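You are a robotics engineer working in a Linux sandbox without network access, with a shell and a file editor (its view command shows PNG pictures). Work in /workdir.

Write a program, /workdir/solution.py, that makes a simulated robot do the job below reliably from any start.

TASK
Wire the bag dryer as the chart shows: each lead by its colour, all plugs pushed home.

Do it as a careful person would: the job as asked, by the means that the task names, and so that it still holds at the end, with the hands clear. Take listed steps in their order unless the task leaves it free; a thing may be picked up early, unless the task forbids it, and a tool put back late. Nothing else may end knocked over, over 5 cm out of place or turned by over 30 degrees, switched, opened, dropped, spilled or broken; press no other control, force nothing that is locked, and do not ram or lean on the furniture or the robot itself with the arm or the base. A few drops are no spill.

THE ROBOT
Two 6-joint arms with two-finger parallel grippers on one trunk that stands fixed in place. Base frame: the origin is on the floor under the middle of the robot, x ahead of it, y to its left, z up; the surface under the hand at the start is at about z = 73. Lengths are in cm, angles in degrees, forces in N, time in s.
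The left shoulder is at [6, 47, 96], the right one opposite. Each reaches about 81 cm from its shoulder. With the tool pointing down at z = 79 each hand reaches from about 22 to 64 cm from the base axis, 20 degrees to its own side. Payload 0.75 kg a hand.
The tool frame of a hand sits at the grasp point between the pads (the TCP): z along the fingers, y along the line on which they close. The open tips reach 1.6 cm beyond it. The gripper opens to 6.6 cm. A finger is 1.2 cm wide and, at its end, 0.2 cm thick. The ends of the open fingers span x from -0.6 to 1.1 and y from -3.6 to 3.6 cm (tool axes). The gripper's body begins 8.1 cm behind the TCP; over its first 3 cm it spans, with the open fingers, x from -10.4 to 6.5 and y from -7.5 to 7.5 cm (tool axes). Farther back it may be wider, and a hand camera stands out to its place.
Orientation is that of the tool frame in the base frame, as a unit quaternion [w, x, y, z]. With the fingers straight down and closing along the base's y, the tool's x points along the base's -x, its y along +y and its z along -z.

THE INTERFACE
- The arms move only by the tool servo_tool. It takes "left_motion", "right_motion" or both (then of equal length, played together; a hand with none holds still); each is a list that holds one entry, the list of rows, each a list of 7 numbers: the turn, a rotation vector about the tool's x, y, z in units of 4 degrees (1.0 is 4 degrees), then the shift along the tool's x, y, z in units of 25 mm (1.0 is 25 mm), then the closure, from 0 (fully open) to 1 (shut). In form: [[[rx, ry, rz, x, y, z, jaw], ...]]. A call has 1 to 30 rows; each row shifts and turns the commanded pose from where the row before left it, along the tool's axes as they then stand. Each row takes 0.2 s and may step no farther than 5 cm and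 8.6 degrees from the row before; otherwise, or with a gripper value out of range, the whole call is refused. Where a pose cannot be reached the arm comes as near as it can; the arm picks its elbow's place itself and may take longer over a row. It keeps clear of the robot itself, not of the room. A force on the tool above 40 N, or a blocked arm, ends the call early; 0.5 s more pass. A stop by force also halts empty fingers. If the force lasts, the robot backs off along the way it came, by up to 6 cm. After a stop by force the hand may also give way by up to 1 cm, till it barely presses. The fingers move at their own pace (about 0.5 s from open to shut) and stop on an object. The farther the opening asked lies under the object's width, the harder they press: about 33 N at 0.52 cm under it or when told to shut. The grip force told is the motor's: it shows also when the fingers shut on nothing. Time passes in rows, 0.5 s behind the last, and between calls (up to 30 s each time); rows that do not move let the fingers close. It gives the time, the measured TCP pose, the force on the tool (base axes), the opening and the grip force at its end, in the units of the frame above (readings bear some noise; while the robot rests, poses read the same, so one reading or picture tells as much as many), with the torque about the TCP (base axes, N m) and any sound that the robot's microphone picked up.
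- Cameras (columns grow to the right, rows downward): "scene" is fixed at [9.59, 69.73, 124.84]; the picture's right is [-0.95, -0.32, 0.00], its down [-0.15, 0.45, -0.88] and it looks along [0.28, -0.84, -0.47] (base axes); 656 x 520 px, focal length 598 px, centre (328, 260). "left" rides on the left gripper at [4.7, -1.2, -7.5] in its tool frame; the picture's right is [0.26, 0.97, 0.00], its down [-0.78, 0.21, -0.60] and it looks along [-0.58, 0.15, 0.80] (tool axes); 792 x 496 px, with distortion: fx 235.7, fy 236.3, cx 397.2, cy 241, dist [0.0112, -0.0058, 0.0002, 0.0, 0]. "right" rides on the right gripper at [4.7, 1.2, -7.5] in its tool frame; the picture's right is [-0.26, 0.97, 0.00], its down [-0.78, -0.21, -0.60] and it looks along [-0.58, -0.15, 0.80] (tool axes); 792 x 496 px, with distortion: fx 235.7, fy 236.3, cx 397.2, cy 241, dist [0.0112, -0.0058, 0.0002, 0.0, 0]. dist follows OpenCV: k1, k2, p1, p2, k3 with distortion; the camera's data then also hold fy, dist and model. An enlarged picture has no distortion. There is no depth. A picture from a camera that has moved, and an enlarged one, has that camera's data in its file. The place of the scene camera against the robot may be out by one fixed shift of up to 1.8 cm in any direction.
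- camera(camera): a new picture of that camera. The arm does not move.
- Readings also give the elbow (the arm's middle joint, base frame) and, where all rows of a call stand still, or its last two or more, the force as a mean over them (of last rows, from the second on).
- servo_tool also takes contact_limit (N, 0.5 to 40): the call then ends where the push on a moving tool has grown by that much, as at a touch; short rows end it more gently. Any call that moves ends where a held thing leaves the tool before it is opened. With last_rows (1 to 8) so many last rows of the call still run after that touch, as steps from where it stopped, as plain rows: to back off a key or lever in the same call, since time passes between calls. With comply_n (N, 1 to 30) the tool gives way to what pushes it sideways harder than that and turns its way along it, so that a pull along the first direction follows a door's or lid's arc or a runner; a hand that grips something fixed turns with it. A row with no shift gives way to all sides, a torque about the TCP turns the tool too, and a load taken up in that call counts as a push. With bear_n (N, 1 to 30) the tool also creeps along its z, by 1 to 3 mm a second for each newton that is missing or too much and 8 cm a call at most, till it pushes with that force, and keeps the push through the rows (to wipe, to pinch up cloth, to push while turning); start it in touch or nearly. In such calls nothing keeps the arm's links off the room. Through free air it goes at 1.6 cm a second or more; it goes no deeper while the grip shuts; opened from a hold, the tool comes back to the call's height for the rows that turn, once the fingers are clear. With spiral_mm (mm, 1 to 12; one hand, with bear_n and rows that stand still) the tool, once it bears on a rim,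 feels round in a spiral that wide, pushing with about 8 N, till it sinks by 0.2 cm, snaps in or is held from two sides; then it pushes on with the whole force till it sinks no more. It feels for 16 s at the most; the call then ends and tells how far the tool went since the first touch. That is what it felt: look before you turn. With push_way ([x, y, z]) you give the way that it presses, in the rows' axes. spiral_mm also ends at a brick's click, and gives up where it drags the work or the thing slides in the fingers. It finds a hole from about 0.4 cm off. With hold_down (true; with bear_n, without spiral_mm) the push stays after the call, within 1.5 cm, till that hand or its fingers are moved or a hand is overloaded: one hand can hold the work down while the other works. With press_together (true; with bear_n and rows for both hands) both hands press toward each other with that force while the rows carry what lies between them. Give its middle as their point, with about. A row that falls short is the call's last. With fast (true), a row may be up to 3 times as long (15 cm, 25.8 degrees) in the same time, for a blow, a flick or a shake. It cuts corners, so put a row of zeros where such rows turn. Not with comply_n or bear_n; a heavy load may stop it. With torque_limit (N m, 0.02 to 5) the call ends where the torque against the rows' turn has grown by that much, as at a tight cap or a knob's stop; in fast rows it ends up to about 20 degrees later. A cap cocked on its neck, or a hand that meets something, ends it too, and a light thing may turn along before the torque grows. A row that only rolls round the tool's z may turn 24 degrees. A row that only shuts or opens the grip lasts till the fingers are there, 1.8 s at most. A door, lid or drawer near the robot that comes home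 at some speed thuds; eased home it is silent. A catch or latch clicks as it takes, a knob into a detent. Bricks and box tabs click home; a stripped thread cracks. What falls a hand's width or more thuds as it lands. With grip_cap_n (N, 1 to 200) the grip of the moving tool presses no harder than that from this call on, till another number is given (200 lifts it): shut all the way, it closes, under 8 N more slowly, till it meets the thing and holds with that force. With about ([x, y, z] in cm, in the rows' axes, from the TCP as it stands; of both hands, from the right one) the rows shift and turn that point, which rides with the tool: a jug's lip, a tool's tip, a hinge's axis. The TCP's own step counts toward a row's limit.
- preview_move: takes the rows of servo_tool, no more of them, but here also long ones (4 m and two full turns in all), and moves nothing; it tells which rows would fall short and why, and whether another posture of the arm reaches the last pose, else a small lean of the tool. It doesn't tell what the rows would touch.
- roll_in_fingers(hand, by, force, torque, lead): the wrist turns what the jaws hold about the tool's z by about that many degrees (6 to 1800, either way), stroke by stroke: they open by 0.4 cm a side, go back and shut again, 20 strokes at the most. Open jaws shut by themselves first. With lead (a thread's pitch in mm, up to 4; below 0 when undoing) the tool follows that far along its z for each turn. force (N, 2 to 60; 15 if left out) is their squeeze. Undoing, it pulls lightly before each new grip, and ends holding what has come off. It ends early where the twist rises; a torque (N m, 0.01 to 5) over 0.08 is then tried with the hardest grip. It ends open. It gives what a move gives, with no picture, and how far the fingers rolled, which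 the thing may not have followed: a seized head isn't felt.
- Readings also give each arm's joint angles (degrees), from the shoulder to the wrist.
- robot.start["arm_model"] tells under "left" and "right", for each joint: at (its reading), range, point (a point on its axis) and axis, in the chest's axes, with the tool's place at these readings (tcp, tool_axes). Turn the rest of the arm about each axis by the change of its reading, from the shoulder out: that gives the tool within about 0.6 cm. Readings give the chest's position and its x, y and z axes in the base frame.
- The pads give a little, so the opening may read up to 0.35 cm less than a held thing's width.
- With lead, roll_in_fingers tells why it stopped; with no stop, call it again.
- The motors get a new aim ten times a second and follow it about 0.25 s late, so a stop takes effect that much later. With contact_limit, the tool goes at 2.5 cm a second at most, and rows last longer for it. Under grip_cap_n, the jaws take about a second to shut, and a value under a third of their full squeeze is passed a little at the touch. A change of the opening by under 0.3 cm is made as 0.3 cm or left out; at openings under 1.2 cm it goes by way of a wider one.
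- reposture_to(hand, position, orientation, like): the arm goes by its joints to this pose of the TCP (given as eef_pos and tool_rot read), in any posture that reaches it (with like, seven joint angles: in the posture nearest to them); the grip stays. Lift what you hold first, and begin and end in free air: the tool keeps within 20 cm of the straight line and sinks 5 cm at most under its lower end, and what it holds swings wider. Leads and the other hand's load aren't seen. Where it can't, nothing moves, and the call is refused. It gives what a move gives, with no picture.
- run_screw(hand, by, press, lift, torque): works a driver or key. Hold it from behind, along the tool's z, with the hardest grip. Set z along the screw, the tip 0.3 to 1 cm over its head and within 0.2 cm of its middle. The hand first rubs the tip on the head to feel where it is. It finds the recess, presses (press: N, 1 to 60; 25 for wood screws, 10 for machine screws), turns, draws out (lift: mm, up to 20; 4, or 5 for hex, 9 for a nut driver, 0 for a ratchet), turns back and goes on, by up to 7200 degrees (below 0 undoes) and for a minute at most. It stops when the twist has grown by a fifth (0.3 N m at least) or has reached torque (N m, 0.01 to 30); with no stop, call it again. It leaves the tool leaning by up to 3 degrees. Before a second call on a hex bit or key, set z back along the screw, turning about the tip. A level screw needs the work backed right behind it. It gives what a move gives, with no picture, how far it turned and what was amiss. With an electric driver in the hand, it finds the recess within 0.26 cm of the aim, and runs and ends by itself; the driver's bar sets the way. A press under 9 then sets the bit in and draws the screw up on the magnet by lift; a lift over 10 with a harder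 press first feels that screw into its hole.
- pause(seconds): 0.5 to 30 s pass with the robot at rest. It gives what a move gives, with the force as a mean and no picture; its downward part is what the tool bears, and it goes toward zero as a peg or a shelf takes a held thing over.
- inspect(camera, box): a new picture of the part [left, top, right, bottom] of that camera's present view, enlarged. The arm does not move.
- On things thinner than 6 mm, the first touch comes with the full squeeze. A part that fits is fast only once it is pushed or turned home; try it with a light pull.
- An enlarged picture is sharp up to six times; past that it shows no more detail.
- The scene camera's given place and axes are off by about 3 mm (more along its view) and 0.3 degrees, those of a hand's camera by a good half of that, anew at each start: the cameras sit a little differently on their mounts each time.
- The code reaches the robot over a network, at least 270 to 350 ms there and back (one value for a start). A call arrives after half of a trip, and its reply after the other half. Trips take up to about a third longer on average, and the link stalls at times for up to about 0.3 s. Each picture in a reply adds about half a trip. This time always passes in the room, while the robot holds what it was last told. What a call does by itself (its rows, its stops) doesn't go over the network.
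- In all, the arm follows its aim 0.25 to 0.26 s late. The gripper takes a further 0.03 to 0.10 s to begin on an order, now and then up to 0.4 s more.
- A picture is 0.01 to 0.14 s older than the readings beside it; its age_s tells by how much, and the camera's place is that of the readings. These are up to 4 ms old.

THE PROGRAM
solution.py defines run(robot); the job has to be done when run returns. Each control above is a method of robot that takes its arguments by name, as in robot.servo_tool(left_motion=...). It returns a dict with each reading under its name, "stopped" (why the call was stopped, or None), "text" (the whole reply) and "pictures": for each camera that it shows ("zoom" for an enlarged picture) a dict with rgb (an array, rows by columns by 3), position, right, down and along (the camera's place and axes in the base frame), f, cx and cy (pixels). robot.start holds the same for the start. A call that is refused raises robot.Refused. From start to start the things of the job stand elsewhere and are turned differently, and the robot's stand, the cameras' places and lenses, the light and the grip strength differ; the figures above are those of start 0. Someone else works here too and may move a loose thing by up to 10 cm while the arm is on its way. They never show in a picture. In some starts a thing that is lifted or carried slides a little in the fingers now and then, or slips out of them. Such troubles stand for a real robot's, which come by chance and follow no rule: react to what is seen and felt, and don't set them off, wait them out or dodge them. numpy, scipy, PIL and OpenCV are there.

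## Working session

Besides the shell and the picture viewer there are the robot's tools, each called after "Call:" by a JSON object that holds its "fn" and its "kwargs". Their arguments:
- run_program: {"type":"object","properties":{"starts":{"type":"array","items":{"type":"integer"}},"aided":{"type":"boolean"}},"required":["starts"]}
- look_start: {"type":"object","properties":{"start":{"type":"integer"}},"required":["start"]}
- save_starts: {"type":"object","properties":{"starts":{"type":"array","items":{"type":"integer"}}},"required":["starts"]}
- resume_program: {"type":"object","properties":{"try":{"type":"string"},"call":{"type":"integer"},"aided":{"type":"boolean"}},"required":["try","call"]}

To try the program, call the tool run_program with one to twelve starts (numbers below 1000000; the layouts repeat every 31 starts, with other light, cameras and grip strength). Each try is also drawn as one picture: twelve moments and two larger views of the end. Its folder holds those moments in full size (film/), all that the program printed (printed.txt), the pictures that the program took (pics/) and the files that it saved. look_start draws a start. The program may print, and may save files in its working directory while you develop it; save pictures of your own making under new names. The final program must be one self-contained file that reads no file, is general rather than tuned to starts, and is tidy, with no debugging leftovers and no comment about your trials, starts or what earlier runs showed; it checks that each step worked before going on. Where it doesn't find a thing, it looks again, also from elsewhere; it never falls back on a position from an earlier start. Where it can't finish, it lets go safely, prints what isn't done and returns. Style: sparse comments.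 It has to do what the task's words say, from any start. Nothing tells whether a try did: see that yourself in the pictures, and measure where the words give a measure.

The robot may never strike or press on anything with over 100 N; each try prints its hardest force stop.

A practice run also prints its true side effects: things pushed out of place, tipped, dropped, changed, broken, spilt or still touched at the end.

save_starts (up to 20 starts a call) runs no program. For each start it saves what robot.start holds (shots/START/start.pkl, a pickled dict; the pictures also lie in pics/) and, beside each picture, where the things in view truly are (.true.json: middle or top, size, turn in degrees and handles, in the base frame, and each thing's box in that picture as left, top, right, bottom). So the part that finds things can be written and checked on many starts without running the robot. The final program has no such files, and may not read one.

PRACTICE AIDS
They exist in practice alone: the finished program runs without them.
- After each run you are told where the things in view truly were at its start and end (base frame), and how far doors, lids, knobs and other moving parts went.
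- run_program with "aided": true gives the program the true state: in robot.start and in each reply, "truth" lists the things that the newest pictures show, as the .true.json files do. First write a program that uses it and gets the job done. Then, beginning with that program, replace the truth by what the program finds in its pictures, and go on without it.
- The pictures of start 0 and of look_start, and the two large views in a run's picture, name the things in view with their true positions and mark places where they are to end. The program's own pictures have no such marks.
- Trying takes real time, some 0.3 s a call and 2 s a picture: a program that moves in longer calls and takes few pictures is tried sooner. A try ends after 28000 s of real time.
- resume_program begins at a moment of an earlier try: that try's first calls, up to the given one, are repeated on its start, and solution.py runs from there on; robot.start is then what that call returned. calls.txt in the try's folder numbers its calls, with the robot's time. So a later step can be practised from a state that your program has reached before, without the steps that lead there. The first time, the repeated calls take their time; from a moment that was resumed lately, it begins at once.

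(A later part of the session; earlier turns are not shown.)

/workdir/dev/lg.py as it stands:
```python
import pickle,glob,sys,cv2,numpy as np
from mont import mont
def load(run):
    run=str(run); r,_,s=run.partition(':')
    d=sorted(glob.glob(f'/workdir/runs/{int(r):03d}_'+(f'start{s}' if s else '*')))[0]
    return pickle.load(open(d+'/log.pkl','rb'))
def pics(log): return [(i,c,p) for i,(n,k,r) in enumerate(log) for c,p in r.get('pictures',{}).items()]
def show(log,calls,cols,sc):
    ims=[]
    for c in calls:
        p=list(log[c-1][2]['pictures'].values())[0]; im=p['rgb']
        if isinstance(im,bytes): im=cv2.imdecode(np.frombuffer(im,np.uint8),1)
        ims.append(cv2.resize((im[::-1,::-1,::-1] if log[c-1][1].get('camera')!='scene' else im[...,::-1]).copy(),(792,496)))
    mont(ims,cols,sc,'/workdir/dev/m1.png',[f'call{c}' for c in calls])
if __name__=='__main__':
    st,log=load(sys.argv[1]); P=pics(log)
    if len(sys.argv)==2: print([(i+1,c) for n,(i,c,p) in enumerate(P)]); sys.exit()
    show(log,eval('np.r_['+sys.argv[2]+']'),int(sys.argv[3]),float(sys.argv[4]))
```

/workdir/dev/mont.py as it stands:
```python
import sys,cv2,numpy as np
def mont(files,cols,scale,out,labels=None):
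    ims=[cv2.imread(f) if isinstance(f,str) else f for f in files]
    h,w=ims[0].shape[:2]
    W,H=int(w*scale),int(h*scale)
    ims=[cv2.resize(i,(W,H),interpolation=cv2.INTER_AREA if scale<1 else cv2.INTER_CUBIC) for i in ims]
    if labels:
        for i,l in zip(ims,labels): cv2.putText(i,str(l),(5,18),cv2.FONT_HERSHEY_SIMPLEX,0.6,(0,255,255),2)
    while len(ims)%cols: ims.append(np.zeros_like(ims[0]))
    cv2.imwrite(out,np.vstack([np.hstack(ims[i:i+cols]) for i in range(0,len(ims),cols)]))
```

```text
[413] plan 0.47 right 1 [ 0. 30.  0.] [ 0. -0.  0.]
[414] travel right False [0.24 0.31] [ 39.  15. 123. -48.  24.  80.]
[416] measure [ -0.03 -31.01   4.01] [ 0.13 -0.02 -2.83] 0.72
[416] RESULT blower True 0.03
[417] travel right False [0.31 0.27] [ 29. -14. 121.  -0.  73.  29.]
All plugs are home.

start 2651: the program ran to its end; ended at 485 s after 328 calls; force stops 0; side effects: none; picture: runs/019_start2651/film.png
truly, at the start (base frame, cm): red lead middle [28.2, 13.6, 73.3]; red plug middle [43.5, 3.5, 73.6], turned -76.0 degrees; red plug middle [37.0, 29.7, 73.6], turned -76.0 degrees; white lead middle [27.5, 7.8, 73.3]; white plug middle [36.8, 1.0, 73.6], turned -83.0 degrees; white plug middle [35.0, 16.4, 73.6], turned -83.0 degrees; yellow lead middle [25.4, -13.9, 73.3]; yellow plug middle [35.4, -8.6, 73.6], turned -105.0 degrees; yellow plug middle [31.3, -23.5, 73.6], turned -105.0 degrees; blue lead middle [24.4, -14.7, 73.2]; blue plug middle [37.6, -3.1, 73.6], turned -99.0 degrees; blue plug middle [33.6, -29.8, 73.6], turned -99.0 degrees; wiring chart middle [70.7, 0.6, 86.3], turned -88.0 degrees
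truly, at the end (base frame, cm): red lead middle [33.9, 16.9, 74.8]; red plug middle [46.6, 6.0, 77.2], turned -90.0 degrees; red plug middle [46.6, 28.5, 77.2], turned -90.0 degrees; white lead middle [38.3, 8.9, 75.7]; white plug middle [46.8, 2.0, 77.2], turned -90.0 degrees; white plug middle [46.8, 15.8, 77.2], turned -90.0 degrees; yellow lead middle [38.4, -9.7, 76.2]; yellow plug middle [46.5, -2.0, 77.3], turned -90.0 degrees; yellow plug middle [46.6, -17.5, 77.2], turned -90.0 degrees; blue lead middle [35.3, -18.2, 74.5]; blue plug middle [46.6, -6.0, 77.2], turned -90.0 degrees; blue plug middle [46.6, -31.0, 77.2], turned -90.0 degrees
 1.21  0.  ]
[288] feel 12 [0.43 0.11 0.2 ] [-13.8   -2.39   1.8 ]
[289] push 10 [-0.55 -0.01 -0.01] 0.4 [-13.5   -1.99   2.3 ]
[290] push 13 [-0.46  0.04 -0.02] 0.59 [-15.1   -1.39   1.8 ]
[291] push 16 [-0.39  0.05 -0.03] 0.22 [-17.8    1.02   4.3 ]
[292] push 18 [-0.38  0.05 -0.03] 0.13 [-21.3   -3.68   2.2 ]
[293] push 20 [-0.38  0.05 -0.03] 0.23 [-19.4   -1.48  -0.1 ]
[294] push 22 [-0.33  0.05 -0.02] 0.29 [-21.2   -5.18  -3.2 ]
[295] !! None ['heard: snap']
[295] push 24 [-0.18  0.06 -0.02] 0.49 [-19.4   -1.98  -6.  ]
[296] push 26 [-0.15  0.06 -0.02] 0.32 [-22.71  -5.58  -6.3 ]
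[301] measure [ 0.01 -1.99  4.01] [ 0.03 -0.22  1.91] 0.93
[301] RESULT 3 True -0.01
[301] plan 0.37 right 1 [ 0. 30.  0.] [ 0. -0.  0.]
[303] travel right False [0.47 0.36] [ 31.  13. 128. -52.  21.  77.]
[305] measure [ -0.08 -30.98   4.03] [ 0.33  0.21 -0.38] 0.83
[305] RESULT blower True 0.08
[305] plan 0.64 right 1 [ 0. 25.  0.] [ 0. -0.  0.]
[306] travel right False [0.45 0.63] [ 45.  25. 104. -32.  39.  68.]
[308] measure [ -0.07 -17.48   4.06] [0.01 0.28 0.35] 0.99
[308] RESULT drying plate True 0.07
[308] plan 0.93 right 1 [ 0. 25.  0.] [ 0. -0.  0.]
[309] travel right False [0.42 0.59] [ 55.  40.  77. -27.  53.  70.]
[311] measure [-0.01 -6.01  3.96] [-0.1   0.24  0.23] 1.0
[311] RESULT 4 True 0.01
[311] plan 1.03 right 1 [ 0. 25.  0.] [ 0. -0.  0.]
[312] travel right False [0.18 0.31] [ 58.  46.  65. -26.  59.  69.]
[314] measure [ 0.02 -2.    4.  ] [-0.   -0.22  2.08] 0.95
[314] RESULT 3 True -0.02
[314] plan 1.02 left 1 [ 0. 25.  0.] [ 0. -0.  0.]
[315] travel right False [0.28 0.89] [ 29. -14. 121.  -1.  74.  29.]
[316] travel left False [0.66 1.12] [ 57.  46.  65. -25.  59.  72.]
[318] measure [-0.03  2.02  4.02] [-0.05  0.1  -1.14] 0.99
[318] RESULT 2 True 0.03
[318] plan 0.92 left 1 [ 0. 25.  0.] [ 0. -0.  0.]
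[319] travel left False [0.48 0.34] [ 55.  39.  79. -27.  51.  73.]
[321] measure [0.04 6.   3.96] [-0.06  0.33  0.2 ] 1.0
[321] RESULT 1 True -0.04
[321] plan 0.68 left 1 [ 0. 25.  0.] [ 0. -0.  0.]
[322] travel left False [0.21 0.3 ] [ 47.  27. 101. -30.  39.  72.]
[324] measure [-0.05 15.77  4.02] [-0.03  0.16 -0.4 ] 0.98
[324] RESULT bag counter True 0.05
[324] plan 0.36 left 1 [ 0. 25.  0.] [ 0. -0.  0.]
[325] travel left False [0.39 0.27] [ 33.  15. 122. -32.  26.  63.]
[327] measure [-0.02 28.43  4.  ] [0.08 0.01 0.24] 0.94
[327] RESULT paste warmer True 0.02
[328] travel left False [0.21 0.98] [ 28. -14. 121.   1.  74.  30.]
All plugs are home.

start 3086: the program ran to its end; ended at 546 s after 356 calls; force stops 0; side effects: none; picture: runs/019_start3086/film.png
truly, at the start (base frame, cm): red lead middle [28.8, 16.4, 73.2]; red plug middle [41.2, 3.6, 73.6], turned -88.0 degrees; red plug middle [39.2, 30.6, 73.6], turned -86.0 degrees; white lead middle [25.3, 14.7, 73.6]; white plug middle [34.8, 9.0, 73.6], turned -77.0 degrees; white plug middle [32.6, 23.5, 73.6], turned -80.0 degrees; yellow lead middle [29.1, -17.2, 73.3]; yellow plug middle [35.2, -7.6, 73.6], turned -76.0 degrees; yellow plug middle [39.0, -22.7, 73.6], turned -76.0 degrees; blue lead middle [27.2, -12.0, 73.2]; blue plug middle [43.1, -4.5, 73.6], turned -115.0 degrees; blue plug middle [31.9, -29.0, 73.6], turned -115.0 degrees
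truly, at the end (base frame, cm): red lead middle [36.4, 15.3, 74.4]; red plug middle [46.6, 7.8, 73.6], turned -42.0 degrees; red plug middle [46.6, 28.5, 77.2], turned -90.0 degrees; white lead middle [38.4, 8.8, 75.6]; white plug middle [46.8, 2.0, 77.2], turned -90.0 degrees; white plug middle [46.8, 15.8, 77.2], turned -90.0 degrees; yellow lead middle [38.4, -9.7, 76.1]; yellow plug middle [46.5, -2.0, 77.3], turned -91.0 degrees; yellow plug middle [46.6, -17.5, 77.2], turned -90.0 degrees; blue lead middle [35.1, -18.6, 74.6]; blue plug middle [46.6, -6.0, 77.2], turned -90.0 degrees; blue plug middle [46.6, -31.0, 77.2], turned -90.0 degrees
 left 1 [ 0. 25.  0.] [ 0. -0.  0.]
[331] free 1 -3.37 [-4.    6.78  0.47]
[331] plan 40.97 left 1 [ 0. 25.  0.] [-40.14  -0.     0.  ]
[331] plan 36.69 left 1 [ 0. 18.  0.] [-40.14  -0.     0.  ]
[331] plan 36.63 left 1 [ 0. 18.  0.] [-40.14  -0.     0.  ]
[331] plan 36.59 left 1 [ 0. 18.  0.] [-40.14  -0.     0.  ]
[331] plan 36.7 left 1 [ 0. 18.  0.] [-40.14  -0.     0.  ]
[331] plan 35.61 left 1 [ 0. 10.  0.] [-40.14  -0.     0.  ]
[331] plan 41.02 left 1 [ 0. 25.  0.] [-40.14  -0.     0.  ]
[331] plan 41.23 left 1 [ 0. 25.  0.] [-40.14  -0.     0.  ]
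[331] plan 35.55 left 1 [ 0. 10.  0.] [-40.14  -0.     0.  ]
[331] plan 35.46 left 1 [ 0. 10.  0.] [-40.14  -0.     0.  ]
[331] plan 35.65 left 1 [ 0. 10.  0.] [-40.14  -0.     0.  ]
[331] plan 17.83 right 1 [180.  35.   0.] [-73.59  -0.     0.  ]
red plug for 1: the plug cannot be reached
[331] plan 0.37 left 1 [ 0. 25.  0.] [ 0. -0.  0.]
[332] travel left False [0.72 0.94] [ 34.  15. 123. -35.  25.  60.]
[334] measure [-0.09 28.43  4.03] [0.1  0.24 0.6 ] 0.9
[334] RESULT paste warmer True 0.09
[334] plan 0.68 left 1 [ 0. 25.  0.] [ 0. -0.  0.]
[336] travel left False [0.97 0.58] [ 48.  26. 104. -33.  37.  68.]
[338] measure [-0.06 15.78  4.04] [-0.06  0.14  0.44] 0.82
[338] RESULT bag counter True 0.06
[338] plan 1.03 left 1 [ 0. 25.  0.] [ 0. -0.  0.]
[340] travel left False [0.45 0.99] [ 58.  45.  68. -27.  56.  68.]
[342] measure [-0.01  2.01  4.03] [-0.17  0.08 -1.36] 0.98
[342] RESULT 2 True 0.01
[342] plan 1.02 right 1 [ 0. 25.  0.] [ 0. -0.  0.]
[343] travel left False [0.56 0.58] [ 30. -14. 120.  -2.  73.  27.]
[344] travel right False [0.31 0.74] [ 58.  45.  67. -26.  58.  68.]
[346] measure [ 0.05 -2.    3.99] [-0.63 -0.16  1.71] 0.93
[346] RESULT 3 True -0.05
[346] plan 0.92 right 1 [ 0. 25.  0.] [ 0. -0.  0.]
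[347] travel right False [0.19 0.43] [ 56.  39.  79. -28.  52.  68.]
[349] measure [ 0.04 -6.02  3.94] [ 0.29  0.26 -0.55] 1.0
[349] RESULT 4 True -0.04
[349] plan 0.64 right 1 [ 0. 25.  0.] [ 0. -0.  0.]
[350] travel right False [0.18 0.23] [ 46.  25. 105. -32.  37.  66.]
[352] measure [ -0.13 -17.47   4.08] [0.1  0.4  0.57] 0.98
[352] RESULT drying plate True 0.13
[352] plan 0.39 right 1 [ 0. 30.  0.] [ 0. -0.  0.]
[353] travel right False [0.17 0.64] [ 31.  12. 128. -48.  20.  70.]
[355] measure [ -0.01 -30.97   4.  ] [ 0.17 -0.04  0.58] 0.7
[355] RESULT blower True 0.01
[356] travel right False [0.38 0.17] [ 29. -15. 121.  -1.  74.  27.]
Not done: the red plug is not home in port 1

start 3243: the program ran to its end; ended at 621 s after 423 calls; force stops 0; side effects: none; picture: runs/019_start3243/film.png
truly, at the start (base frame, cm): red lead middle [25.6, 11.7, 73.2]; red plug middle [34.3, -3.7, 73.6], turned -100.0 degrees; red plug middle [39.2, 22.9, 73.6], turned -100.0 degrees; white lead middle [30.1, 8.1, 73.3]; white plug middle [39.9, 2.1, 73.6], turned -79.0 degrees; white plug middle [36.8, 17.3, 73.6], turned -79.0 degrees; yellow lead middle [32.9, -15.8, 73.3]; yellow plug middle [43.5, -11.9, 73.6], turned -113.0 degrees; yellow plug middle [37.4, -26.2, 73.6], turned -113.0 degrees; blue lead middle [26.4, -17.5, 73.2]; blue plug middle [41.0, -5.1, 73.6], turned -103.0 degrees; blue plug middle [34.8, -31.4, 73.6], turned -103.0 degrees; wiring chart middle [70.6, -4.7, 86.3], turned -88.0 degrees
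truly, at the end (base frame, cm): red lead middle [35.0, 11.8, 74.5]; red plug middle [46.6, 1.0, 77.2], turned -90.0 degrees; red plug middle [46.6, 23.5, 77.1], turned -90.0 degrees; white lead middle [38.3, 3.9, 75.9]; white plug middle [46.8, -3.0, 77.2], turned -90.0 degrees; white plug middle [46.8, 10.8, 77.2], turned -90.0 degrees; yellow lead middle [38.4, -14.8, 75.9]; yellow plug middle [46.6, -7.0, 77.2], turned -90.0 degrees; yellow plug middle [46.6, -22.5, 77.2], turned -90.0 degrees; blue lead middle [35.3, -25.4, 74.5]; blue plug middle [46.5, -11.0, 77.1], turned -90.0 degrees; blue plug middle [46.6, -36.0, 77.2], turned -90.0 degrees
  45.  71. -24.  52.  68.]
[377] measure [-1.05  2.    4.01] [-0.37  0.22 -1.77] 0.92
[377] RESULT 2 False 1.05
[379] down [ 0.05 -0.09 -0.07] [-1.9 -2.1  1.4]
[381] push 10 [-0.75 -0.01  0.01] 0.36 [-10.7   0.6  -0.4]
[382] push 13 [-0.7   0.02  0.02] 0.2 [-16.2  -2.2   0. ]
[383] push 16 [-0.56  0.04  0.09] 0.59 [-17.1  -1.    2.2]
[384] push 18 [-0.52  0.04  0.1 ] 0.26 [-19.5  -1.8   0.3]
[385] push 20 [-0.3   0.03  0.14] 0.38 [-16.3  -0.1  -3.8]
[386] !! None ['heard: snap']
[386] push 22 [0.   0.05 0.22] 0.42 [-20.7  -3.6  -1.9]
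[387] push 24 [0.02 0.07 0.21] 0.23 [-28.9 -11.4  -0.2]
[392] measure [-0.    2.01  4.01] [-0.04  0.05  0.64] 0.99
[392] RESULT 2 True 0.0
[392] plan 0.76 right -1 [ 0. 35.  0.] [ 0. -0.  0.]
[396] travel right True [0.52 0.47] [ 23.   7. 138. 101. -14. -81.]
[398] measure [ -0.01 -30.97   4.  ] [0.23 0.04 0.67] 0.85
[398] RESULT blower True 0.01
[398] plan 0.51 right 1 [ 0. 25.  0.] [ 0. -0.  0.]
[401] travel right True [0.35 0.66] [ 39.  19. 115. -30.  31.  65.]
[403] measure [ -0.08 -17.48   4.05] [ 0.04  0.28 -0.05] 0.97
[403] RESULT drying plate True 0.08
[403] plan 0.79 right 1 [ 0. 25.  0.] [ 0. -0.  0.]
[404] travel right False [0.53 0.49] [ 50.  31.  93. -26.  43.  68.]
[406] measure [-0.05 -6.    3.97] [-0.21  0.34 -0.15] 0.94
[406] RESULT 4 True 0.05
[406] plan 0.89 right 1 [ 0. 25.  0.] [ 0. -0.  0.]
[407] travel right False [0.13 0.37] [ 54.  36.  83. -25.  48.  68.]
[409] measure [-0.02 -2.    4.03] [0.02 0.08 0.89] 0.95
[409] RESULT 3 True 0.02
[409] plan 0.99 right 1 [ 0. 25.  0.] [ 0. -0.  0.]
[410] travel right False [0.12 0.18] [ 56.  42.  72. -24.  54.  68.]
[412] measure [-0.01  2.    4.02] [-0.04  0.04  0.93] 0.88
[412] RESULT 2 True 0.01
[412] plan 1.08 left 1 [ 0. 25.  0.] [ 0. -0.  0.]
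[413] travel right False [0.56 1.04] [ 28. -15. 121.   2.  73.  27.]
[414] travel left False [0.47 0.79] [ 59.  47.  63. -28.  60.  67.]
[416] measure [0.02 6.   3.95] [-0.05  0.35  0.15] 0.95
[416] RESULT 1 True -0.02
[416] plan 0.81 left 1 [ 0. 25.  0.] [ 0. -0.  0.]
[417] travel left False [0.28 0.18] [ 54.  32.  91. -32.  45.  69.]
[419] measure [-0.04 15.77  4.04] [-0.13  0.17 -0.21] 0.97
[419] RESULT bag counter True 0.04
[419] plan 0.5 left 1 [ 0. 25.  0.] [ 0. -0.  0.]
[420] travel left False [0.2  0.16] [ 41.  19. 115. -36.  31.  63.]
[422] measure [-0.12 28.43  4.05] [0.14 0.31 0.6 ] 0.97
[422] RESULT paste warmer True 0.12
[423] travel left False [0.52 0.84] [ 29. -14. 120.  -3.  74.  25.]
All plugs are home.
```

```bash
cd /workdir; for d in runs/019_*; do echo "## $(basename $d) $(head -1 $d/printed.txt)"; grep -v "head pan" $d/printed.txt | grep -E "INJECT|plug for|RESULT.*(False|None)|Not done|Traceback|Error|!! [^N]" | cut -c1-170 | awk '!s[$0]++' | tr '\n' ';'; echo; done
```

```text
## 019_start1032 inject at ()
[338] RESULT 2 False 0.91;[342] RESULT 2 False 0.95;
## 019_start1282 inject at {3, 6}
[146] !! INJECT 2 [-3.51 -6.36  6.47];blue plug for 4: injected slip;[229] !! stopped in row 1 (right hand): the force on the tool passed its limit at 48 N (the readings are from after the stop); the commanded pose is now the measured one ;[235] !! INJECT 2 [-2.5  -4.2   2.06];[239] !! stopped in row 5 (right hand): the force on the tool passed its limit at 40 N (the readings are from after the stop); the commanded pose is now the measured one ;[240] !! stopped in row 4 (right hand): the force on the tool passed its limit at 40 N (the readings are from after the stop); the commanded pose is now the measured one ;white plug for 2: the fingers do not get down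 beside the plug;[439] RESULT 3 True None;yellow plug for 3: the plug is not in its socket;
## 019_start1779 inject at ()

## 019_start1997 inject at ()
[177] RESULT paste warmer False 0.11;[181] RESULT paste warmer False 0.08;
## 019_start219 inject at ()

## 019_start2433 inject at {4, 6}
[161] RESULT bag counter False 0.47;[165] RESULT bag counter False 0.45;[188] !! INJECT 4 [-3.72 28.42  3.99];red plug for paste warmer: injected slip;[228] !! INJECT 3 [-7.27 -8.65  2.07];blue plug for 4: injected slip;red plug for paste warmer: the plug cannot be reached;
## 019_start2651 inject at ()
white plug for bag counter: the plug cannot be reached;
## 019_start3086 inject at ()
red plug for 1: the plug is not where it was;red plug for 1: the plug cannot be reached;Not done: the red plug is not home in port 1;
## 019_start3243 inject at {8, 6}
[222] !! INJECT 3 [ -3.82 -10.18   2.59];yellow plug for 3: injected slip;[253] !! INJECT 3 [-3.63 -2.01  6.87];[373] RESULT 2 False 0.99;[377] RESULT 2 False 1.05;
## 019_start379 inject at ()

## 019_start628 inject at {0, 4}
[34] !! INJECT 3 [ -3.74 -17.37   6.79];yellow plug for drying plate: injected slip;[135] !! INJECT 3 [-3.51  6.24  6.79];red plug for 1: injected slip;
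## 019_start94 inject at ()
```

```bash
cd /workdir; grep -vE "head pan|\] plan |travel" runs/019_start3086/printed.txt | awk '{gsub(/  +/," ")}1' | awk -F'[][]' '$2>=225 && $2<=331' | awk '!s[$0]++' | cut -c1-170 | head -90
```

```text
[225] push 10 [-0.28 0. 0.03] 0.22 [-9. 0.56 -2.1 ]
[226] !! None ['heard: snap']
[226] push 13 [-0.01 0.01 0.01] 0.22 [-15.01 -1.7 1. ]
[227] push 16 [0.01 0.02 0.02] 0.31 [-21.03 -4.06 1.8 ]
[232] measure [ 0.01 -5.98 3.99] [ 0.52 -0.03 -1.13] 0.91
[232] RESULT 4 True -0.01
[235] seen red 1 ('1', array([-5.44, 3.67, 0.46]), 2)
[235] seen white 1 ('2', array([-10.96, 5.95, 0.38]), -8)
[235] free 1 -3.17 [-4. 7.42 0.47]
[235] free 2 -2.94 [-9. 10.45 0.47]
[235] === next move_aside 1
[239] measure [-5.41 3.71 0.47] [ 2.57 -0.66 -0.33] 1.0
[239] room 3.24
[243] down [-0.01 0.08 -0.01] [-0.79 2.21 0. ]
[251] seen red 1 ('1', array([-3.81, 7.55, 0.41]), 6)
[251] seen white 1 ('2', array([-11.06, 5.28, 0.46]), -13)
[251] === next connect 2
[254] measure [-10.54 5.25 -0.2 ] [-11.86 -14.72 -2.86] 0.53
[258] measure [-10.59 5.26 -0.13] [-11.17 -14.8 -0.8 ] 0.59
[258] room 0.5
[258] free 2 -3.14 [-10. 2.26 0.47]
[262] measure [-10.59 5.29 -0.27] [-10.52 -18.06 -2.02] 0.6
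[262] room 0.52
[267] down [ 0.09 -0.13 0.29] [-7.66 6.35 22. ]
[274] seen red 1 ('1', array([-6.89, 6.61, 0.52]), -168)
[274] seen white 1 ('2', array([-9.61, 1.77, 0.4 ]), -18)
[274] === next connect 2
[277] measure [-9.69 1.86 0.47] [-16.63 -0.04 -0.3 ] 0.99
[277] room 2.04
[280] down [0.04 0.05 0.1 ] [-0.88 3.01 0.6 ]
[284] measure [-2.8 1.94 3.88] [-0.36 0.74 0.47] 0.62
[285] approach [-0.89 -0.1 0.03]
[286] approach [-0.56 -0.09 -0.02]
[287] approach [-0.37 -0.09 -0.05]
[288] approach [-0.15 -0. -0.09]
[289] touch [0.07 0.05 0.01]
[290] feel 3 [ 0.27 -0.03 0.11] [-3.59 0.92 0.6 ]
[291] feel 6 [ 0.39 -0.04 0.12] [-6.7 0.45 0.3 ]
[292] feel 9 [ 0.67 -0.05 0.14] [-8. -0.25 -2.5 ]
[293] push 10 [-0.63 0.01 -0.01] 0.33 [-10.49 1.67 -1.4 ]
[294] push 13 [-0.51 -0. -0. ] 0.28 [-14.29 1.9 -0.1 ]
[295] push 16 [-0.4 0.01 -0.01] 0.37 [-16.11 -1.29 0.9 ]
[296] !! None ['heard: snap']
[296] push 18 [-0.16 0.02 -0. ] 0.43 [-17.39 1.52 -2.3 ]
[297] push 20 [-0.01 -0. 0.01] 0.08 [-21.37 4.15 1.3 ]
[302] measure [-0. 2. 4.02] [-0.17 -0.05 -1.32] 1.0
[302] RESULT 2 True 0.0
[305] === next connect 1
[305] free 1 -3.33 [-5. 6.61 0.47]
[308] measure [-6.87 6.41 0.55] [-172.94 1.11 0.52] 0
[315] seen red 1 ('1', array([-2.42, 6.78, 0.53]), -132)
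[315] === next connect 1
[315] free 1 -3.37 [-4. 6.78 0.47]
[317] seen red 1 ('1', array([-2.44, 6.78, 0.52]), -133)
[317] === next connect 1
[317] free 1 -3.37 [-4. 6.78 0.47]
[323] seen red 1 ('1', array([-2.43, 6.8 , 0.52]), -134)
[323] === next connect 1
[323] free 1 -3.37 [-4. 6.8 0.47]
[331] seen red 1 ('1', array([-2.49, 6.78, 0.53]), -134)
[331] === next connect 1
[331] free 1 -3.37 [-4. 6.78 0.47]
```

```bash
cd /workdir/dev; cat tr.py; grep "=== next" ../runs/019_start3086/printed.txt | tr '\n' ' '
```

```text
from lg import *
def plugrow(r,colour,near):
    ps=[t for t in r.get('truth') or [] if t['name']==colour+' plug']
    if not ps: return None
    return min(ps,key=lambda t:np.linalg.norm(np.array(t['centre'])-near))
def trace(log,side,colour,a,b):
    for c in range(a,b+1):
        n,k,r=log[c-1]
        if side+'_eef_pos' not in r: continue
        t=plugrow(r,colour,np.array(r[side+'_eef_pos']))
        print(c,n[:5],r[side+'_eef_pos'],r[side+'_force'],r[side+'_wrist_torque'],r[side+'_grip_width'],r[side+'_grasp_force'],'|',t and (t['centre'],t['yaw'],t['tilt'],t['foot_top_z']))
if __name__=='__main__':
    st,log=load(sys.argv[1])
    for a in sys.argv[2:]:
        s,c,x,y=a.split(','); print(a); trace(log,s,c,int(x),int(y))
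[29] === next connect drying plate [58] === next connect blower [90] === next connect bag counter [123] === next connect paste warmer [157] === next move_aside 4 [173] === next connect 3 [207] === next connect 4 [235] === next move_aside 1 [251] === next connect 2 [274] === next connect 2 [305] === next connect 1 [315] === next connect 1 [317] === next connect 1 [323] === next connect 1 [331] === next connect 1 
```

```bash
cd /workdir/dev; python3 - <<'EOF'
from lg import *
st,log=load('19:3086')
last={}
for c in range(250,332):
    n,k,r=log[c-1]
    for t in r.get('truth') or []:
        if t['name'] in('red plug','white plug') and t['centre'][1]<12:
            key=t['name']; cur=(t['centre'],t['yaw'],t['tilt'])
            if key not in last or np.linalg.norm(np.array(last[key][0])-cur[0])>.25 or abs(last[key][1]-cur[1])>4:
                last[key]=cur; print(c,n,key,cur,r.get('left_eef_pos'),r.get('left_grip_width'))
print([(i+1,c) for (i,c,p) in pics(log) if 248<i<332])
EOF
python3 lg.py 19:3086 "253,254,273,307,308,314" 3 0.62
```

```text
250 servo_tool red plug ([42.6, 7.4, 73.8], -86.0, 82) [29.22, 14.72, 90.16] 6.59
250 servo_tool white plug ([35.7, 5.6, 73.6], -102.0, 90) [29.22, 14.72, 90.16] 6.59
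264 servo_tool white plug ([35.7, 5.0, 73.6], -104.0, 90) [35.24, 5.18, 74.77] 2.34
268 servo_tool white plug ([36.0, 5.6, 73.6], -100.0, 90) [35.45, 5.31, 74.71] 1.25
269 servo_tool red plug ([42.6, 6.9, 73.6], -77.0, 90) [35.09, 2.08, 74.73] 1.21
269 servo_tool white plug ([36.5, 2.6, 74.7], -91.0, 101) [35.09, 2.08, 74.73] 1.21
270 servo_tool white plug ([37.2, 2.2, 73.6], -107.0, 90) [35.15, 2.15, 74.72] 2.38
282 servo_tool red plug ([46.0, 6.9, 73.6], -48.0, 90) [42.95, 1.5, 78.48] 1.17
282 servo_tool white plug ([44.0, 2.0, 77.0], -90.0, 90) [42.95, 1.5, 78.48] 1.17
285 servo_tool white plug ([44.5, 1.9, 77.1], -89.0, 89) [43.49, 1.47, 78.65] 1.17
286 servo_tool white plug ([44.9, 1.9, 77.1], -89.0, 89) [43.82, 1.49, 78.61] 1.17
288 servo_tool white plug ([45.3, 2.0, 77.1], -90.0, 89) [44.25, 1.58, 78.54] 1.17
290 servo_tool red plug ([46.3, 7.1, 73.6], -44.0, 90) [44.66, 1.58, 78.74] 1.17
290 servo_tool white plug ([45.7, 2.0, 77.2], -90.0, 89) [44.66, 1.58, 78.74] 1.17
292 servo_tool white plug ([46.1, 2.0, 77.2], -90.0, 89) [45.05, 1.57, 78.76] 1.17
295 servo_tool white plug ([46.4, 2.0, 77.2], -90.0, 89) [45.39, 1.61, 78.76] 1.17
296 servo_tool white plug ([46.7, 2.0, 77.2], -90.0, 89) [45.63, 1.62, 78.76] 1.17
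297 servo_tool red plug ([46.6, 7.8, 73.6], -42.0, 90) [45.78, 1.58, 78.77] 1.17
[(251, 'left'), (253, 'left'), (254, 'zoom'), (257, 'left'), (258, 'zoom'), (261, 'left'), (262, 'zoom'), (274, 'left'), (276, 'left'), (277, 'zoom'), (283, 'left'), (284, 'zoom'), (301, 'left'), (302, 'zoom'), (305, 'left'), (307, 'left'), (308, 'zoom'), (313, 'left'), (315, 'left'), (317, 'left'), (319, 'left'), (321, 'left'), (323, 'left'), (325, 'left'), (327, 'left'), (329, 'left'), (331, 'left')]Traceback (most recent call last):
  File "/workdir/dev/lg.py", line 18, in <module>
    show(log,eval('np.r_['+sys.argv[2]+']'),int(sys.argv[3]),float(sys.argv[4]))
    ~~~~^^^^^^^^^^^^^^^^^^^^^^^^^^^^^^^^^^^^^^^^^^^^^^^^^^^^^^^^^^^^^^^^^^^^^^^^
  File "/workdir/dev/lg.py", line 11, in show
    p=list(log[c-1][2]['pictures'].values())[0]; im=p['rgb']
      ~~~~~~~~~~~~~~~~~~~~~~~~~~~~~~~~~~~~~~^^^
IndexError: list index out of range
```

View /workdir/dev/m1.png

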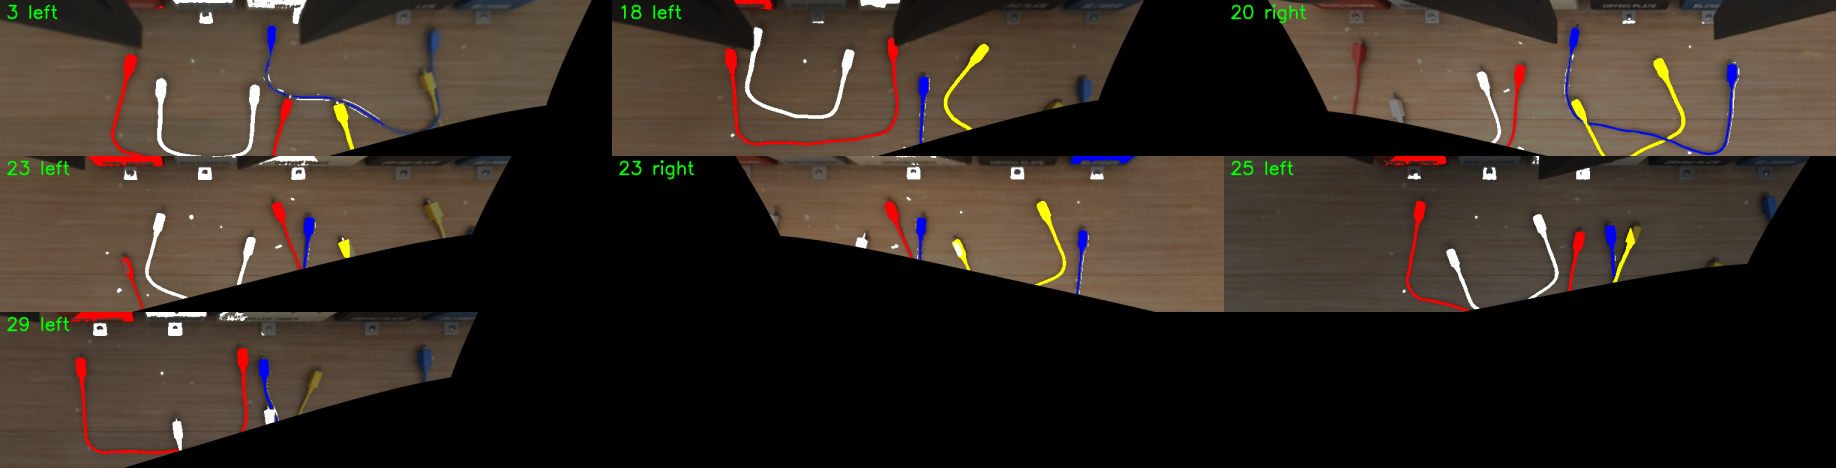

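```bash
cd /workdir/dev; python3 lg.py 19:3086 "251,253,254,274,305,315" 3 0.66
```

```text
(no output)
```

View /workdir/dev/m1.png

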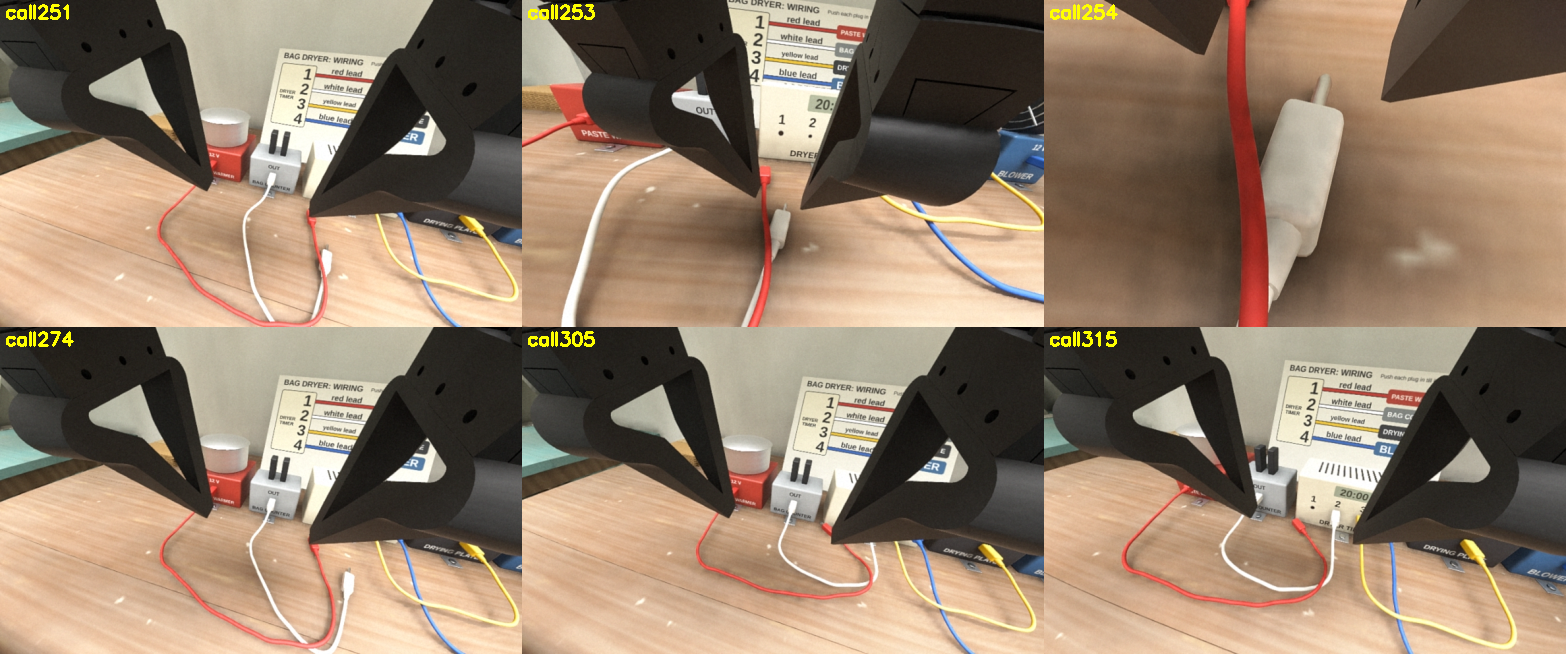

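```bash
cd /workdir; cat > dev/seg.sh <<'EOF'
#!/bin/bash
# seg.sh RUN START FROM TO
f=/workdir/runs/$1_start$2/notes.txt; [ -f $f ] || f=/workdir/runs/$1_start$2/printed.txt
grep -vE "head pan|\] plan |travel|approach|feel|\] push" $f | sed -E 's/ +/ /g; s/array//g; s/\(the readings.*//' | awk -F'[][]' -v a=$3 -v b=$4 '$2>=a && $2<=b' | awk '!s[$0]++' | cut -c1-150
EOF
chmod +x dev/seg.sh; dev/seg.sh 019 1282 140 275; echo; dev/seg.sh 019 1282 425 470
```

```text
[144] down [-0.01 -0.06 -0.13] [-1.86 -3.67 2.3 ]
[146] !! INJECT 2 [-3.51 -6.36 6.47]
[152] seen blue 1 ('4', ([-1.28, -3.27, 0.39]), -16)
[152] === next connect bag counter
[158] measure [-5.85 24.05 0.66] [-24.23 0.62 -0.3 ] 1.0
[158] room 4.84
[161] down [-0.12 0.14 -0.05] [-12.18 7.49 17.8 ]
[165] measure [-2.75 15.94 3.4 ] [-1.32 -0.92 0.1 ] 0.81
[169] touch [ 0.2 -0. -0.07]
[174] !! None ['heard: snap']
[180] measure [ 0.01 15.75 4.02] [-0.13 0.09 -0.39] 0.97
[180] RESULT bag counter True -0.01
[185] seen red 2 ('1', ([-13.47, 4.05, 0.35]), -16) ('paste warmer', ([-6.09, 29.95, 0.44]), -16)
[185] seen white 1 ('2', ([-12.06, 5.17, 0.4 ]), -14)
[185] seen blue 1 ('4', ([-4.14, -1.98, 0.44]), 145)
[185] === next connect paste warmer
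[190] measure [-6.09 29.94 0.43] [-16.21 0.18 -0.26] 0.99
[190] room 16.94
[192] down [ 0.03 -0.03 -0.01] [-3.68 1.55 4.5 ]
[196] measure [-2.47 28.57 3.92] [ 0.14 -0.05 0.15] 0.68
[199] touch [ 0.23 0.13 -0.04]
[205] !! None ['heard: snap']
[211] measure [-0. 28.42 4.02] [-0.01 0.12 -0.81] 0.84
[211] RESULT paste warmer True 0.0
[216] seen red 1 ('1', ([-13.45, 4.05, 0.32]), -16)
[216] seen white 1 ('2', ([-12.01, 5.14, 0.3 ]), -15)
[216] seen blue 1 ('4', ([-2.59, -2.72, 0.46]), 7)
[216] === next connect 4
[220] measure [-1.07 -3.46 0.48] [-18.09 -3.51 0.62] 0.88
[224] measure [-1.03 -3.79 0.47] [-20.46 -1.1 -0.93] 0.75
[224] room 0.0
[224] free 4 -2.65 [-4. -8.29 0.47]
[228] measure [-1. -3.45 0.49] [-20.1 -1.07 -0.68] 0.78
[228] room 0.0
[229] !! stopped in row 1 (right hand): the force on the tool passed its limit at 48 N 
[233] down [-0.18 -0.02 -0.16] [-0.91 -0.89 -0.4 ]
[235] !! INJECT 2 [-2.5 -4.2 2.06]
[239] !! stopped in row 5 (right hand): the force on the tool passed its limit at 40 N 
[240] !! stopped in row 4 (right hand): the force on the tool passed its limit at 40 N 
[242] seen red 1 ('1', ([-13.56, 4.22, 0.59]), -8)
[242] seen white 1 ('2', ([-12.14, 5.28, 0.45]), -14)
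[242] seen blue 1 ('4', ([-2.1 , -4.26, 0.47]), -25)
[242] === next connect 4
[245] measure [-2.03 -4.26 0.43] [-24. -0.06 0.26] 0.79
[245] room 0.0
[245] free 4 -3.25 [-4. -6.51 0.47]
[249] measure [-0.97 -4.9 -0.88] [-19.43 -9.1 -2.96] 0.27
[253] measure [-1.51 -4.53 -0.19] [-21.04 -5.7 0.7 ] 0.51
[257] measure [-2.08 -4.26 0.48] [-24.18 -1.2 -0. ] 1.0
[257] room 0.94
[261] !! None ['heard: pop']
[264] down [ 0.03 0.09 -0.26] [ 2.44 2.77 -2.2 ]
[272] seen red 1 ('1', ([-13.63, 3.99, 0.62]), -15)
[272] seen white 1 ('2', ([-12.07, 5.37, 0.36]), -14)
[272] seen blue 1 ('4', ([-4.48, -7.34, 0.54]), -22)
[272] === next connect 4
[275] measure [-4.42 -7.27 0.45] [-21.45 -0.48 0.21] 1.0
[275] room 3.1

[426] measure [-0.06 28.44 4.03] [ 0.06 0.14 -0.74] 0.9
[426] RESULT paste warmer True 0.06
[429] measure [-0.04 15.77 4.03] [-0.08 0.13 -0.41] 0.96
[429] RESULT bag counter True 0.04
[432] measure [0.03 6.04 3.95] [-0.74 0.28 -0.22] 1.0
[432] RESULT 1 True -0.03
[435] measure [-0.02 2.02 4.03] [-0.19 0.07 -0.77] 0.97
[435] RESULT 2 True 0.02
[439] measure [-0.27 -1.7 4. ] [ -0.19 0. -10.73] 0.09
[439] RESULT 3 True None
[443] measure [ 0.04 -6.01 3.95] [-0.05 0.24 0.12] 0.98
[443] RESULT 4 True -0.04
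[446] measure [ -0.11 -17.47 4.05] [-0.01 0.38 -0.14] 0.98
[446] RESULT drying plate True 0.11
[449] measure [ -0.01 -30.98 3.99] [ 0.17 -0.05 0.66] 0.84
[449] RESULT blower True 0.01
[449] === next reseat 3
[452] measure [-0.41 -2.11 4.01] [-0.31 -0.02 23.57] 0.12
[456] measure [-0.24 -1.97 4. ] [ 0.29 -0. -3.47] 0.12
[459] measure [-0.26 -1.98 4. ] [ 0.13 0. -1.03] 0.11
[463] measure [-0.19 -1.96 4. ] [-0.04 0. 2.46] 0.09
[465] seen yellow 1 ('3', ([-3.15, -1.64, 0.26]), 14)
[465] === next connect 3
[468] measure [-3.36 -1.65 0.46] [14.33 -1.35 -0.03] 1.0
[468] room 3.06
```

```bash
cd /workdir; dev/seg.sh 019 2433 186 310 | grep -E "red|next|plug for|free"; grep -E "^\[(2[5-9][0-9])\] plan" runs/019_start2433/printed.txt | cut -c1-80 | head -18; echo; grep -B16 -A3 "cannot be reached" runs/019_start2651/printed.txt | cut -c1-170; dev/seg.sh 019 2651 0 200 | grep -E "white|next"; echo; grep -v "head pan" runs/019_start1997/printed.txt | awk -F'[][]' '$2>=160 && $2<=200' | cut -c1-120
```

```text
[197] seen red 2 ('1', ([-11.91, 2.28, 0.47]), -4) ('paste warmer', ([-3.9 , 27.54, 0.37]), -7)
[197] === next connect 4
[197] free 4 -2.55 [-4. -9.68 0.47]
[216] seen red 1 ('1', ([-11.96, 2.23, 0.46]), -4) ('paste warmer', ([-3.9 , 27.54, 0.37]), -7)
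[216] === next connect 4
[219] free 4 -2.63 [-7. -8.4 0.47]
[235] seen red 2 ('1', ([-11.87, 2.29, 0.36]), -4) ('paste warmer', ([-4.9 , 26.66, 0.61]), -96)
[235] === next connect 4
[266] seen red 1 ('1', ([-11.93, 2.17, 0.48]), -6) ('paste warmer', ([-4.9 , 26.66, 0.61]), -96)
[266] === next connect paste warmer
[266] free paste warmer -3.46 [-5. 26.66 0.47]
[269] seen red 1 ('1', ([-11.9 , 2.26, 0.41]), -4)
[271] seen red 2 ('1', ([-11.9 , 2.26, 0.51]), -3) ('paste warmer', ([-3.91, 27.55, 0.38]), -7)
[271] === next connect paste warmer
[308] seen red 1 ('1', ([-11.9 , 2.28, 0.43]), -4)
[308] free 1 -2.31 [-11. 9.78 0.47]
[308] free 2 -3.06 [-7. 9.88 0.47]
[308] === next move_aside 2
[266] plan 34.42 left -1 [ 0. 25.  0.] [  0.  -0. -20.]
[266] plan 24.22 left 1 [ 0. 10.  0.] [ 0. -0.  0.]
[266] plan 25.25 left 1 [ 0. 10.  0.] [ 0. -0.  0.]
[266] plan 24.24 left 1 [ 0. 10.  0.] [ 0. -0.  0.]
[266] plan 24.26 left 1 [ 0. 10.  0.] [ 0. -0.  0.]
[266] plan 24.2 left 1 [ 0. 10.  0.] [ 0. -0.  0.]
[266] plan 24.18 left 1 [ 0. 10.  0.] [ 0. -0.  0.]
[266] plan 25.14 left 1 [ 0. 10.  0.] [ 0. -0.  0.]
[266] plan 22.27 left 1 [ 0. 10.  0.] [ 0. -0.  0.]
[266] plan 22.2 left 1 [ 0. 10.  0.] [ 0. -0.  0.]
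[266] plan 24.11 left 1 [ 0. 10.  0.] [ 0. -0.  0.]
[266] plan 22.22 left 1 [ 0. 10.  0.] [ 0. -0.  0.]
[266] plan 22.17 left 1 [ 0. 10.  0.] [ 0. -0.  0.]
[271] plan 0.55 left -1 [ 0. 35.  0.] [ 0. -0.  0.]

[90] seen blue 1 ('4', array([-8.9, -3.1,  0.4]), -1)
[90] === next connect bag counter
[90] plan inf right 1 [ 0. 25.  0.] [ 0. -0.  0.]
[90] free bag counter -2.4 [-4.    9.8   0.47]
[90] plan 24.16 right 1 [ 0. 35.  0.] [40.82 -0.    0.  ]
[90] plan 24.66 right 1 [ 0. 35.  0.] [40.82 -0.    0.  ]
[90] plan 24.21 right 1 [ 0. 35.  0.] [40.82 -0.    0.  ]
[90] plan 24.26 right 1 [ 0. 35.  0.] [40.82 -0.    0.  ]
[90] plan 24.16 right 1 [ 0. 35.  0.] [22.27 -0.    0.  ]
[90] plan 24.06 right 1 [ 0. 35.  0.] [22.27 -0.    0.  ]
[90] plan 24.03 right 1 [ 0. 35.  0.] [22.27 -0.    0.  ]
[90] plan 23.82 right 1 [ 0. 35.  0.] [22.27 -0.    0.  ]
[90] plan 24.1 right 1 [ 0. 35.  0.] [22.27 -0.    0.  ]
[90] plan 24.0 right 1 [ 0. 35.  0.] [22.27 -0.    0.  ]
[90] plan 24.05 right 1 [ 0. 35.  0.] [22.27 -0.    0.  ]
[90] plan 23.84 right 1 [ 0. 35.  0.] [22.27 -0.    0.  ]
white plug for bag counter: the plug cannot be reached
[91] travel right False [0.13 1.1 ] [ 29. -14. 121.  -2.  74.  30.]
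[92] travel left False [0.2 0.2] [ 53. -10. 136. -23.  45.  72.]
[93] seen red 2 ('1', array([-3.15,  3.84,  0.42]), 13) ('paste warmer', array([-9.54, 30.  ,  0.32]), 14)
[3] left fixes 1 {'red': '1', 'white': '2', 'yellow': '3', 'blue': '4'} [49.19 0.87 72.77 2.3 ]
[5] left fixes 2 {'red': '1', 'white': '2', 'yellow': '3', 'blue': '4'} [48.75 -0.08 72.8 0.22]
[7] left fixes 3 {'red': '1', 'white': '2', 'yellow': '3', 'blue': '4'} [48.81 -0.02 72.84 0.21]
[21] right fixes 4 {'red': 'paste warmer', 'white': 'bag counter', 'yellow': 'drying plate', 'blue': 'blower'} [48.58 0.04 73.14 -0.07]
[24] seen white 2 ('2', ([-10.03, 1.17, 0.44]), 6) ('bag counter', ([-11.77, 16.56, 0.4 ]), 7)
[27] seen white 2 ('2', ([-10.01, 1.22, 0.44]), 7) ('bag counter', ([-11.77, 16.69, 0.43]), 7)
[27] === next connect drying plate
[60] seen white 2 ('2', ([-10.01, 1.21, 0.45]), 6) ('bag counter', ([-11.77, 16.71, 0.45]), 8)
[60] === next connect blower
[90] seen white 2 ('2', ([-10.03, 1.19, 0.46]), 7) ('bag counter', ([-1.37, 2.3 , 0.54]), 74)
[90] === next connect bag counter
[93] seen white 2 ('2', ([-9.92, 1. , 0.37]), 6) ('bag counter', ([-11.79, 16.52, 0.42]), 7)
[93] === next connect paste warmer
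[120] seen white 2 ('2', ([-10.04, 1.17, 0.43]), 6) ('bag counter', ([-11.78, 16.55, 0.4 ]), 7)
[120] === next connect 1
[150] seen white 2 ('2', ([-10.04, 1.2 , 0.44]), 6) ('bag counter', ([-11.77, 16.56, 0.37]), 7)
[150] === next connect 2
[188] seen white 1 ('bag counter', ([-11.62, 16.78, 0.37]), 21)
[188] === next connect bag counter

[160] feel 6 [0.27 0.06 0.04] [-7.2  -0.89 -0.7 ]
[161] feel 9 [0.46 0.01 0.04] [-5.4 -2.2 -2.8]
[162] push 10 [-0.47 -0.02  0.01] 0.19 [-8.3  -1.99 -2.6 ]
[163] push 13 [-0.44 -0.03  0.01] 0.47 [-10.9   -1.49  -2.2 ]
[164] push 16 [-0.36 -0.03 -0.02] 0.48 [-16.8   -1.79  -1.3 ]
[165] push 18 [-0.32 -0.03 -0.02] 0.44 [-19.1    0.81  -1.2 ]
[166] push 20 [-0.31 -0.05 -0.01] 0.36 [-20.3   -1.38  -2.9 ]
[167] push 22 [-0.2  -0.02 -0.02] 0.23 [-21.4   -2.08  -2.8 ]
[168] push 24 [-0.1  -0.04 -0.01] 0.25 [-23.1   -2.08  -5.4 ]
[169] push 26 [-0.08 -0.04 -0.01] 0.44 [-24.4   -0.28  -4.7 ]
[172] measure [-0.12 28.44  4.03] [-0.37 -2.93 -0.22] 0.77
[173] measure [-0.14 28.44  4.04] [-0.32 -3.38 -0.25] 0.78
[177] measure [-0.11 28.43  4.01] [-0.34 -0.16 -1.89] 0.93
[177] RESULT paste warmer False 0.11
[177] === next reseat paste warmer
[177] plan 0.37 left 1 [ 0. 25.  0.] [ 0. -0.  0.]
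[179] travel left False [0.72 0.72] [ 25.  17. 127. -36.  18.  58.]
[181] measure [-0.08 28.44  3.98] [-0.51 -0.33 -1.55] 0.76
[181] RESULT paste warmer False 0.08
[183] down [0.07 0.01 0.03] [-0.6  1.3  0.7]
[185] push 10 [-0.04  0.01 -0.02] 0.12 [-12.7   0.4   1.1]
[186] push 13 [ 0.05  0.02 -0.02] 0.43 [-14.    0.1  -1.5]
[187] push 16 [ 0.1   0.03 -0.03] 0.18 [-16.4   0.9  -2.2]
[192] measure [ 0.05 28.43  4.  ] [ 0.06 -0.2  -2.05] 0.95
[192] RESULT paste warmer True -0.05
[192] === next connect 1
[192] plan 0.8 left 1 [ 0. 25.  0.] [ 0. -0.  0.]
[194] travel left False [0.36 0.84] [ 58.  38.  93. -35.  45.  92.]
[196] measure [-7.38  4.88  0.38] [ 9.05 -0.86 -0.29] 1.0
[196] room 1.36
[196] free 1 -2.52 [-4.    5.63  0.47]
[196] plan 0.84 left 1 [ 0. 18.  0.] [ 0. -0.  0.]
[198] travel left False [0.46 0.36] [ 55.  38.  91. -24.  46.  81.]
[200] measure [-7.36  4.9   0.38] [ 9.03 -0.21 -0.3 ] 0.99
[200] room 1.32
```

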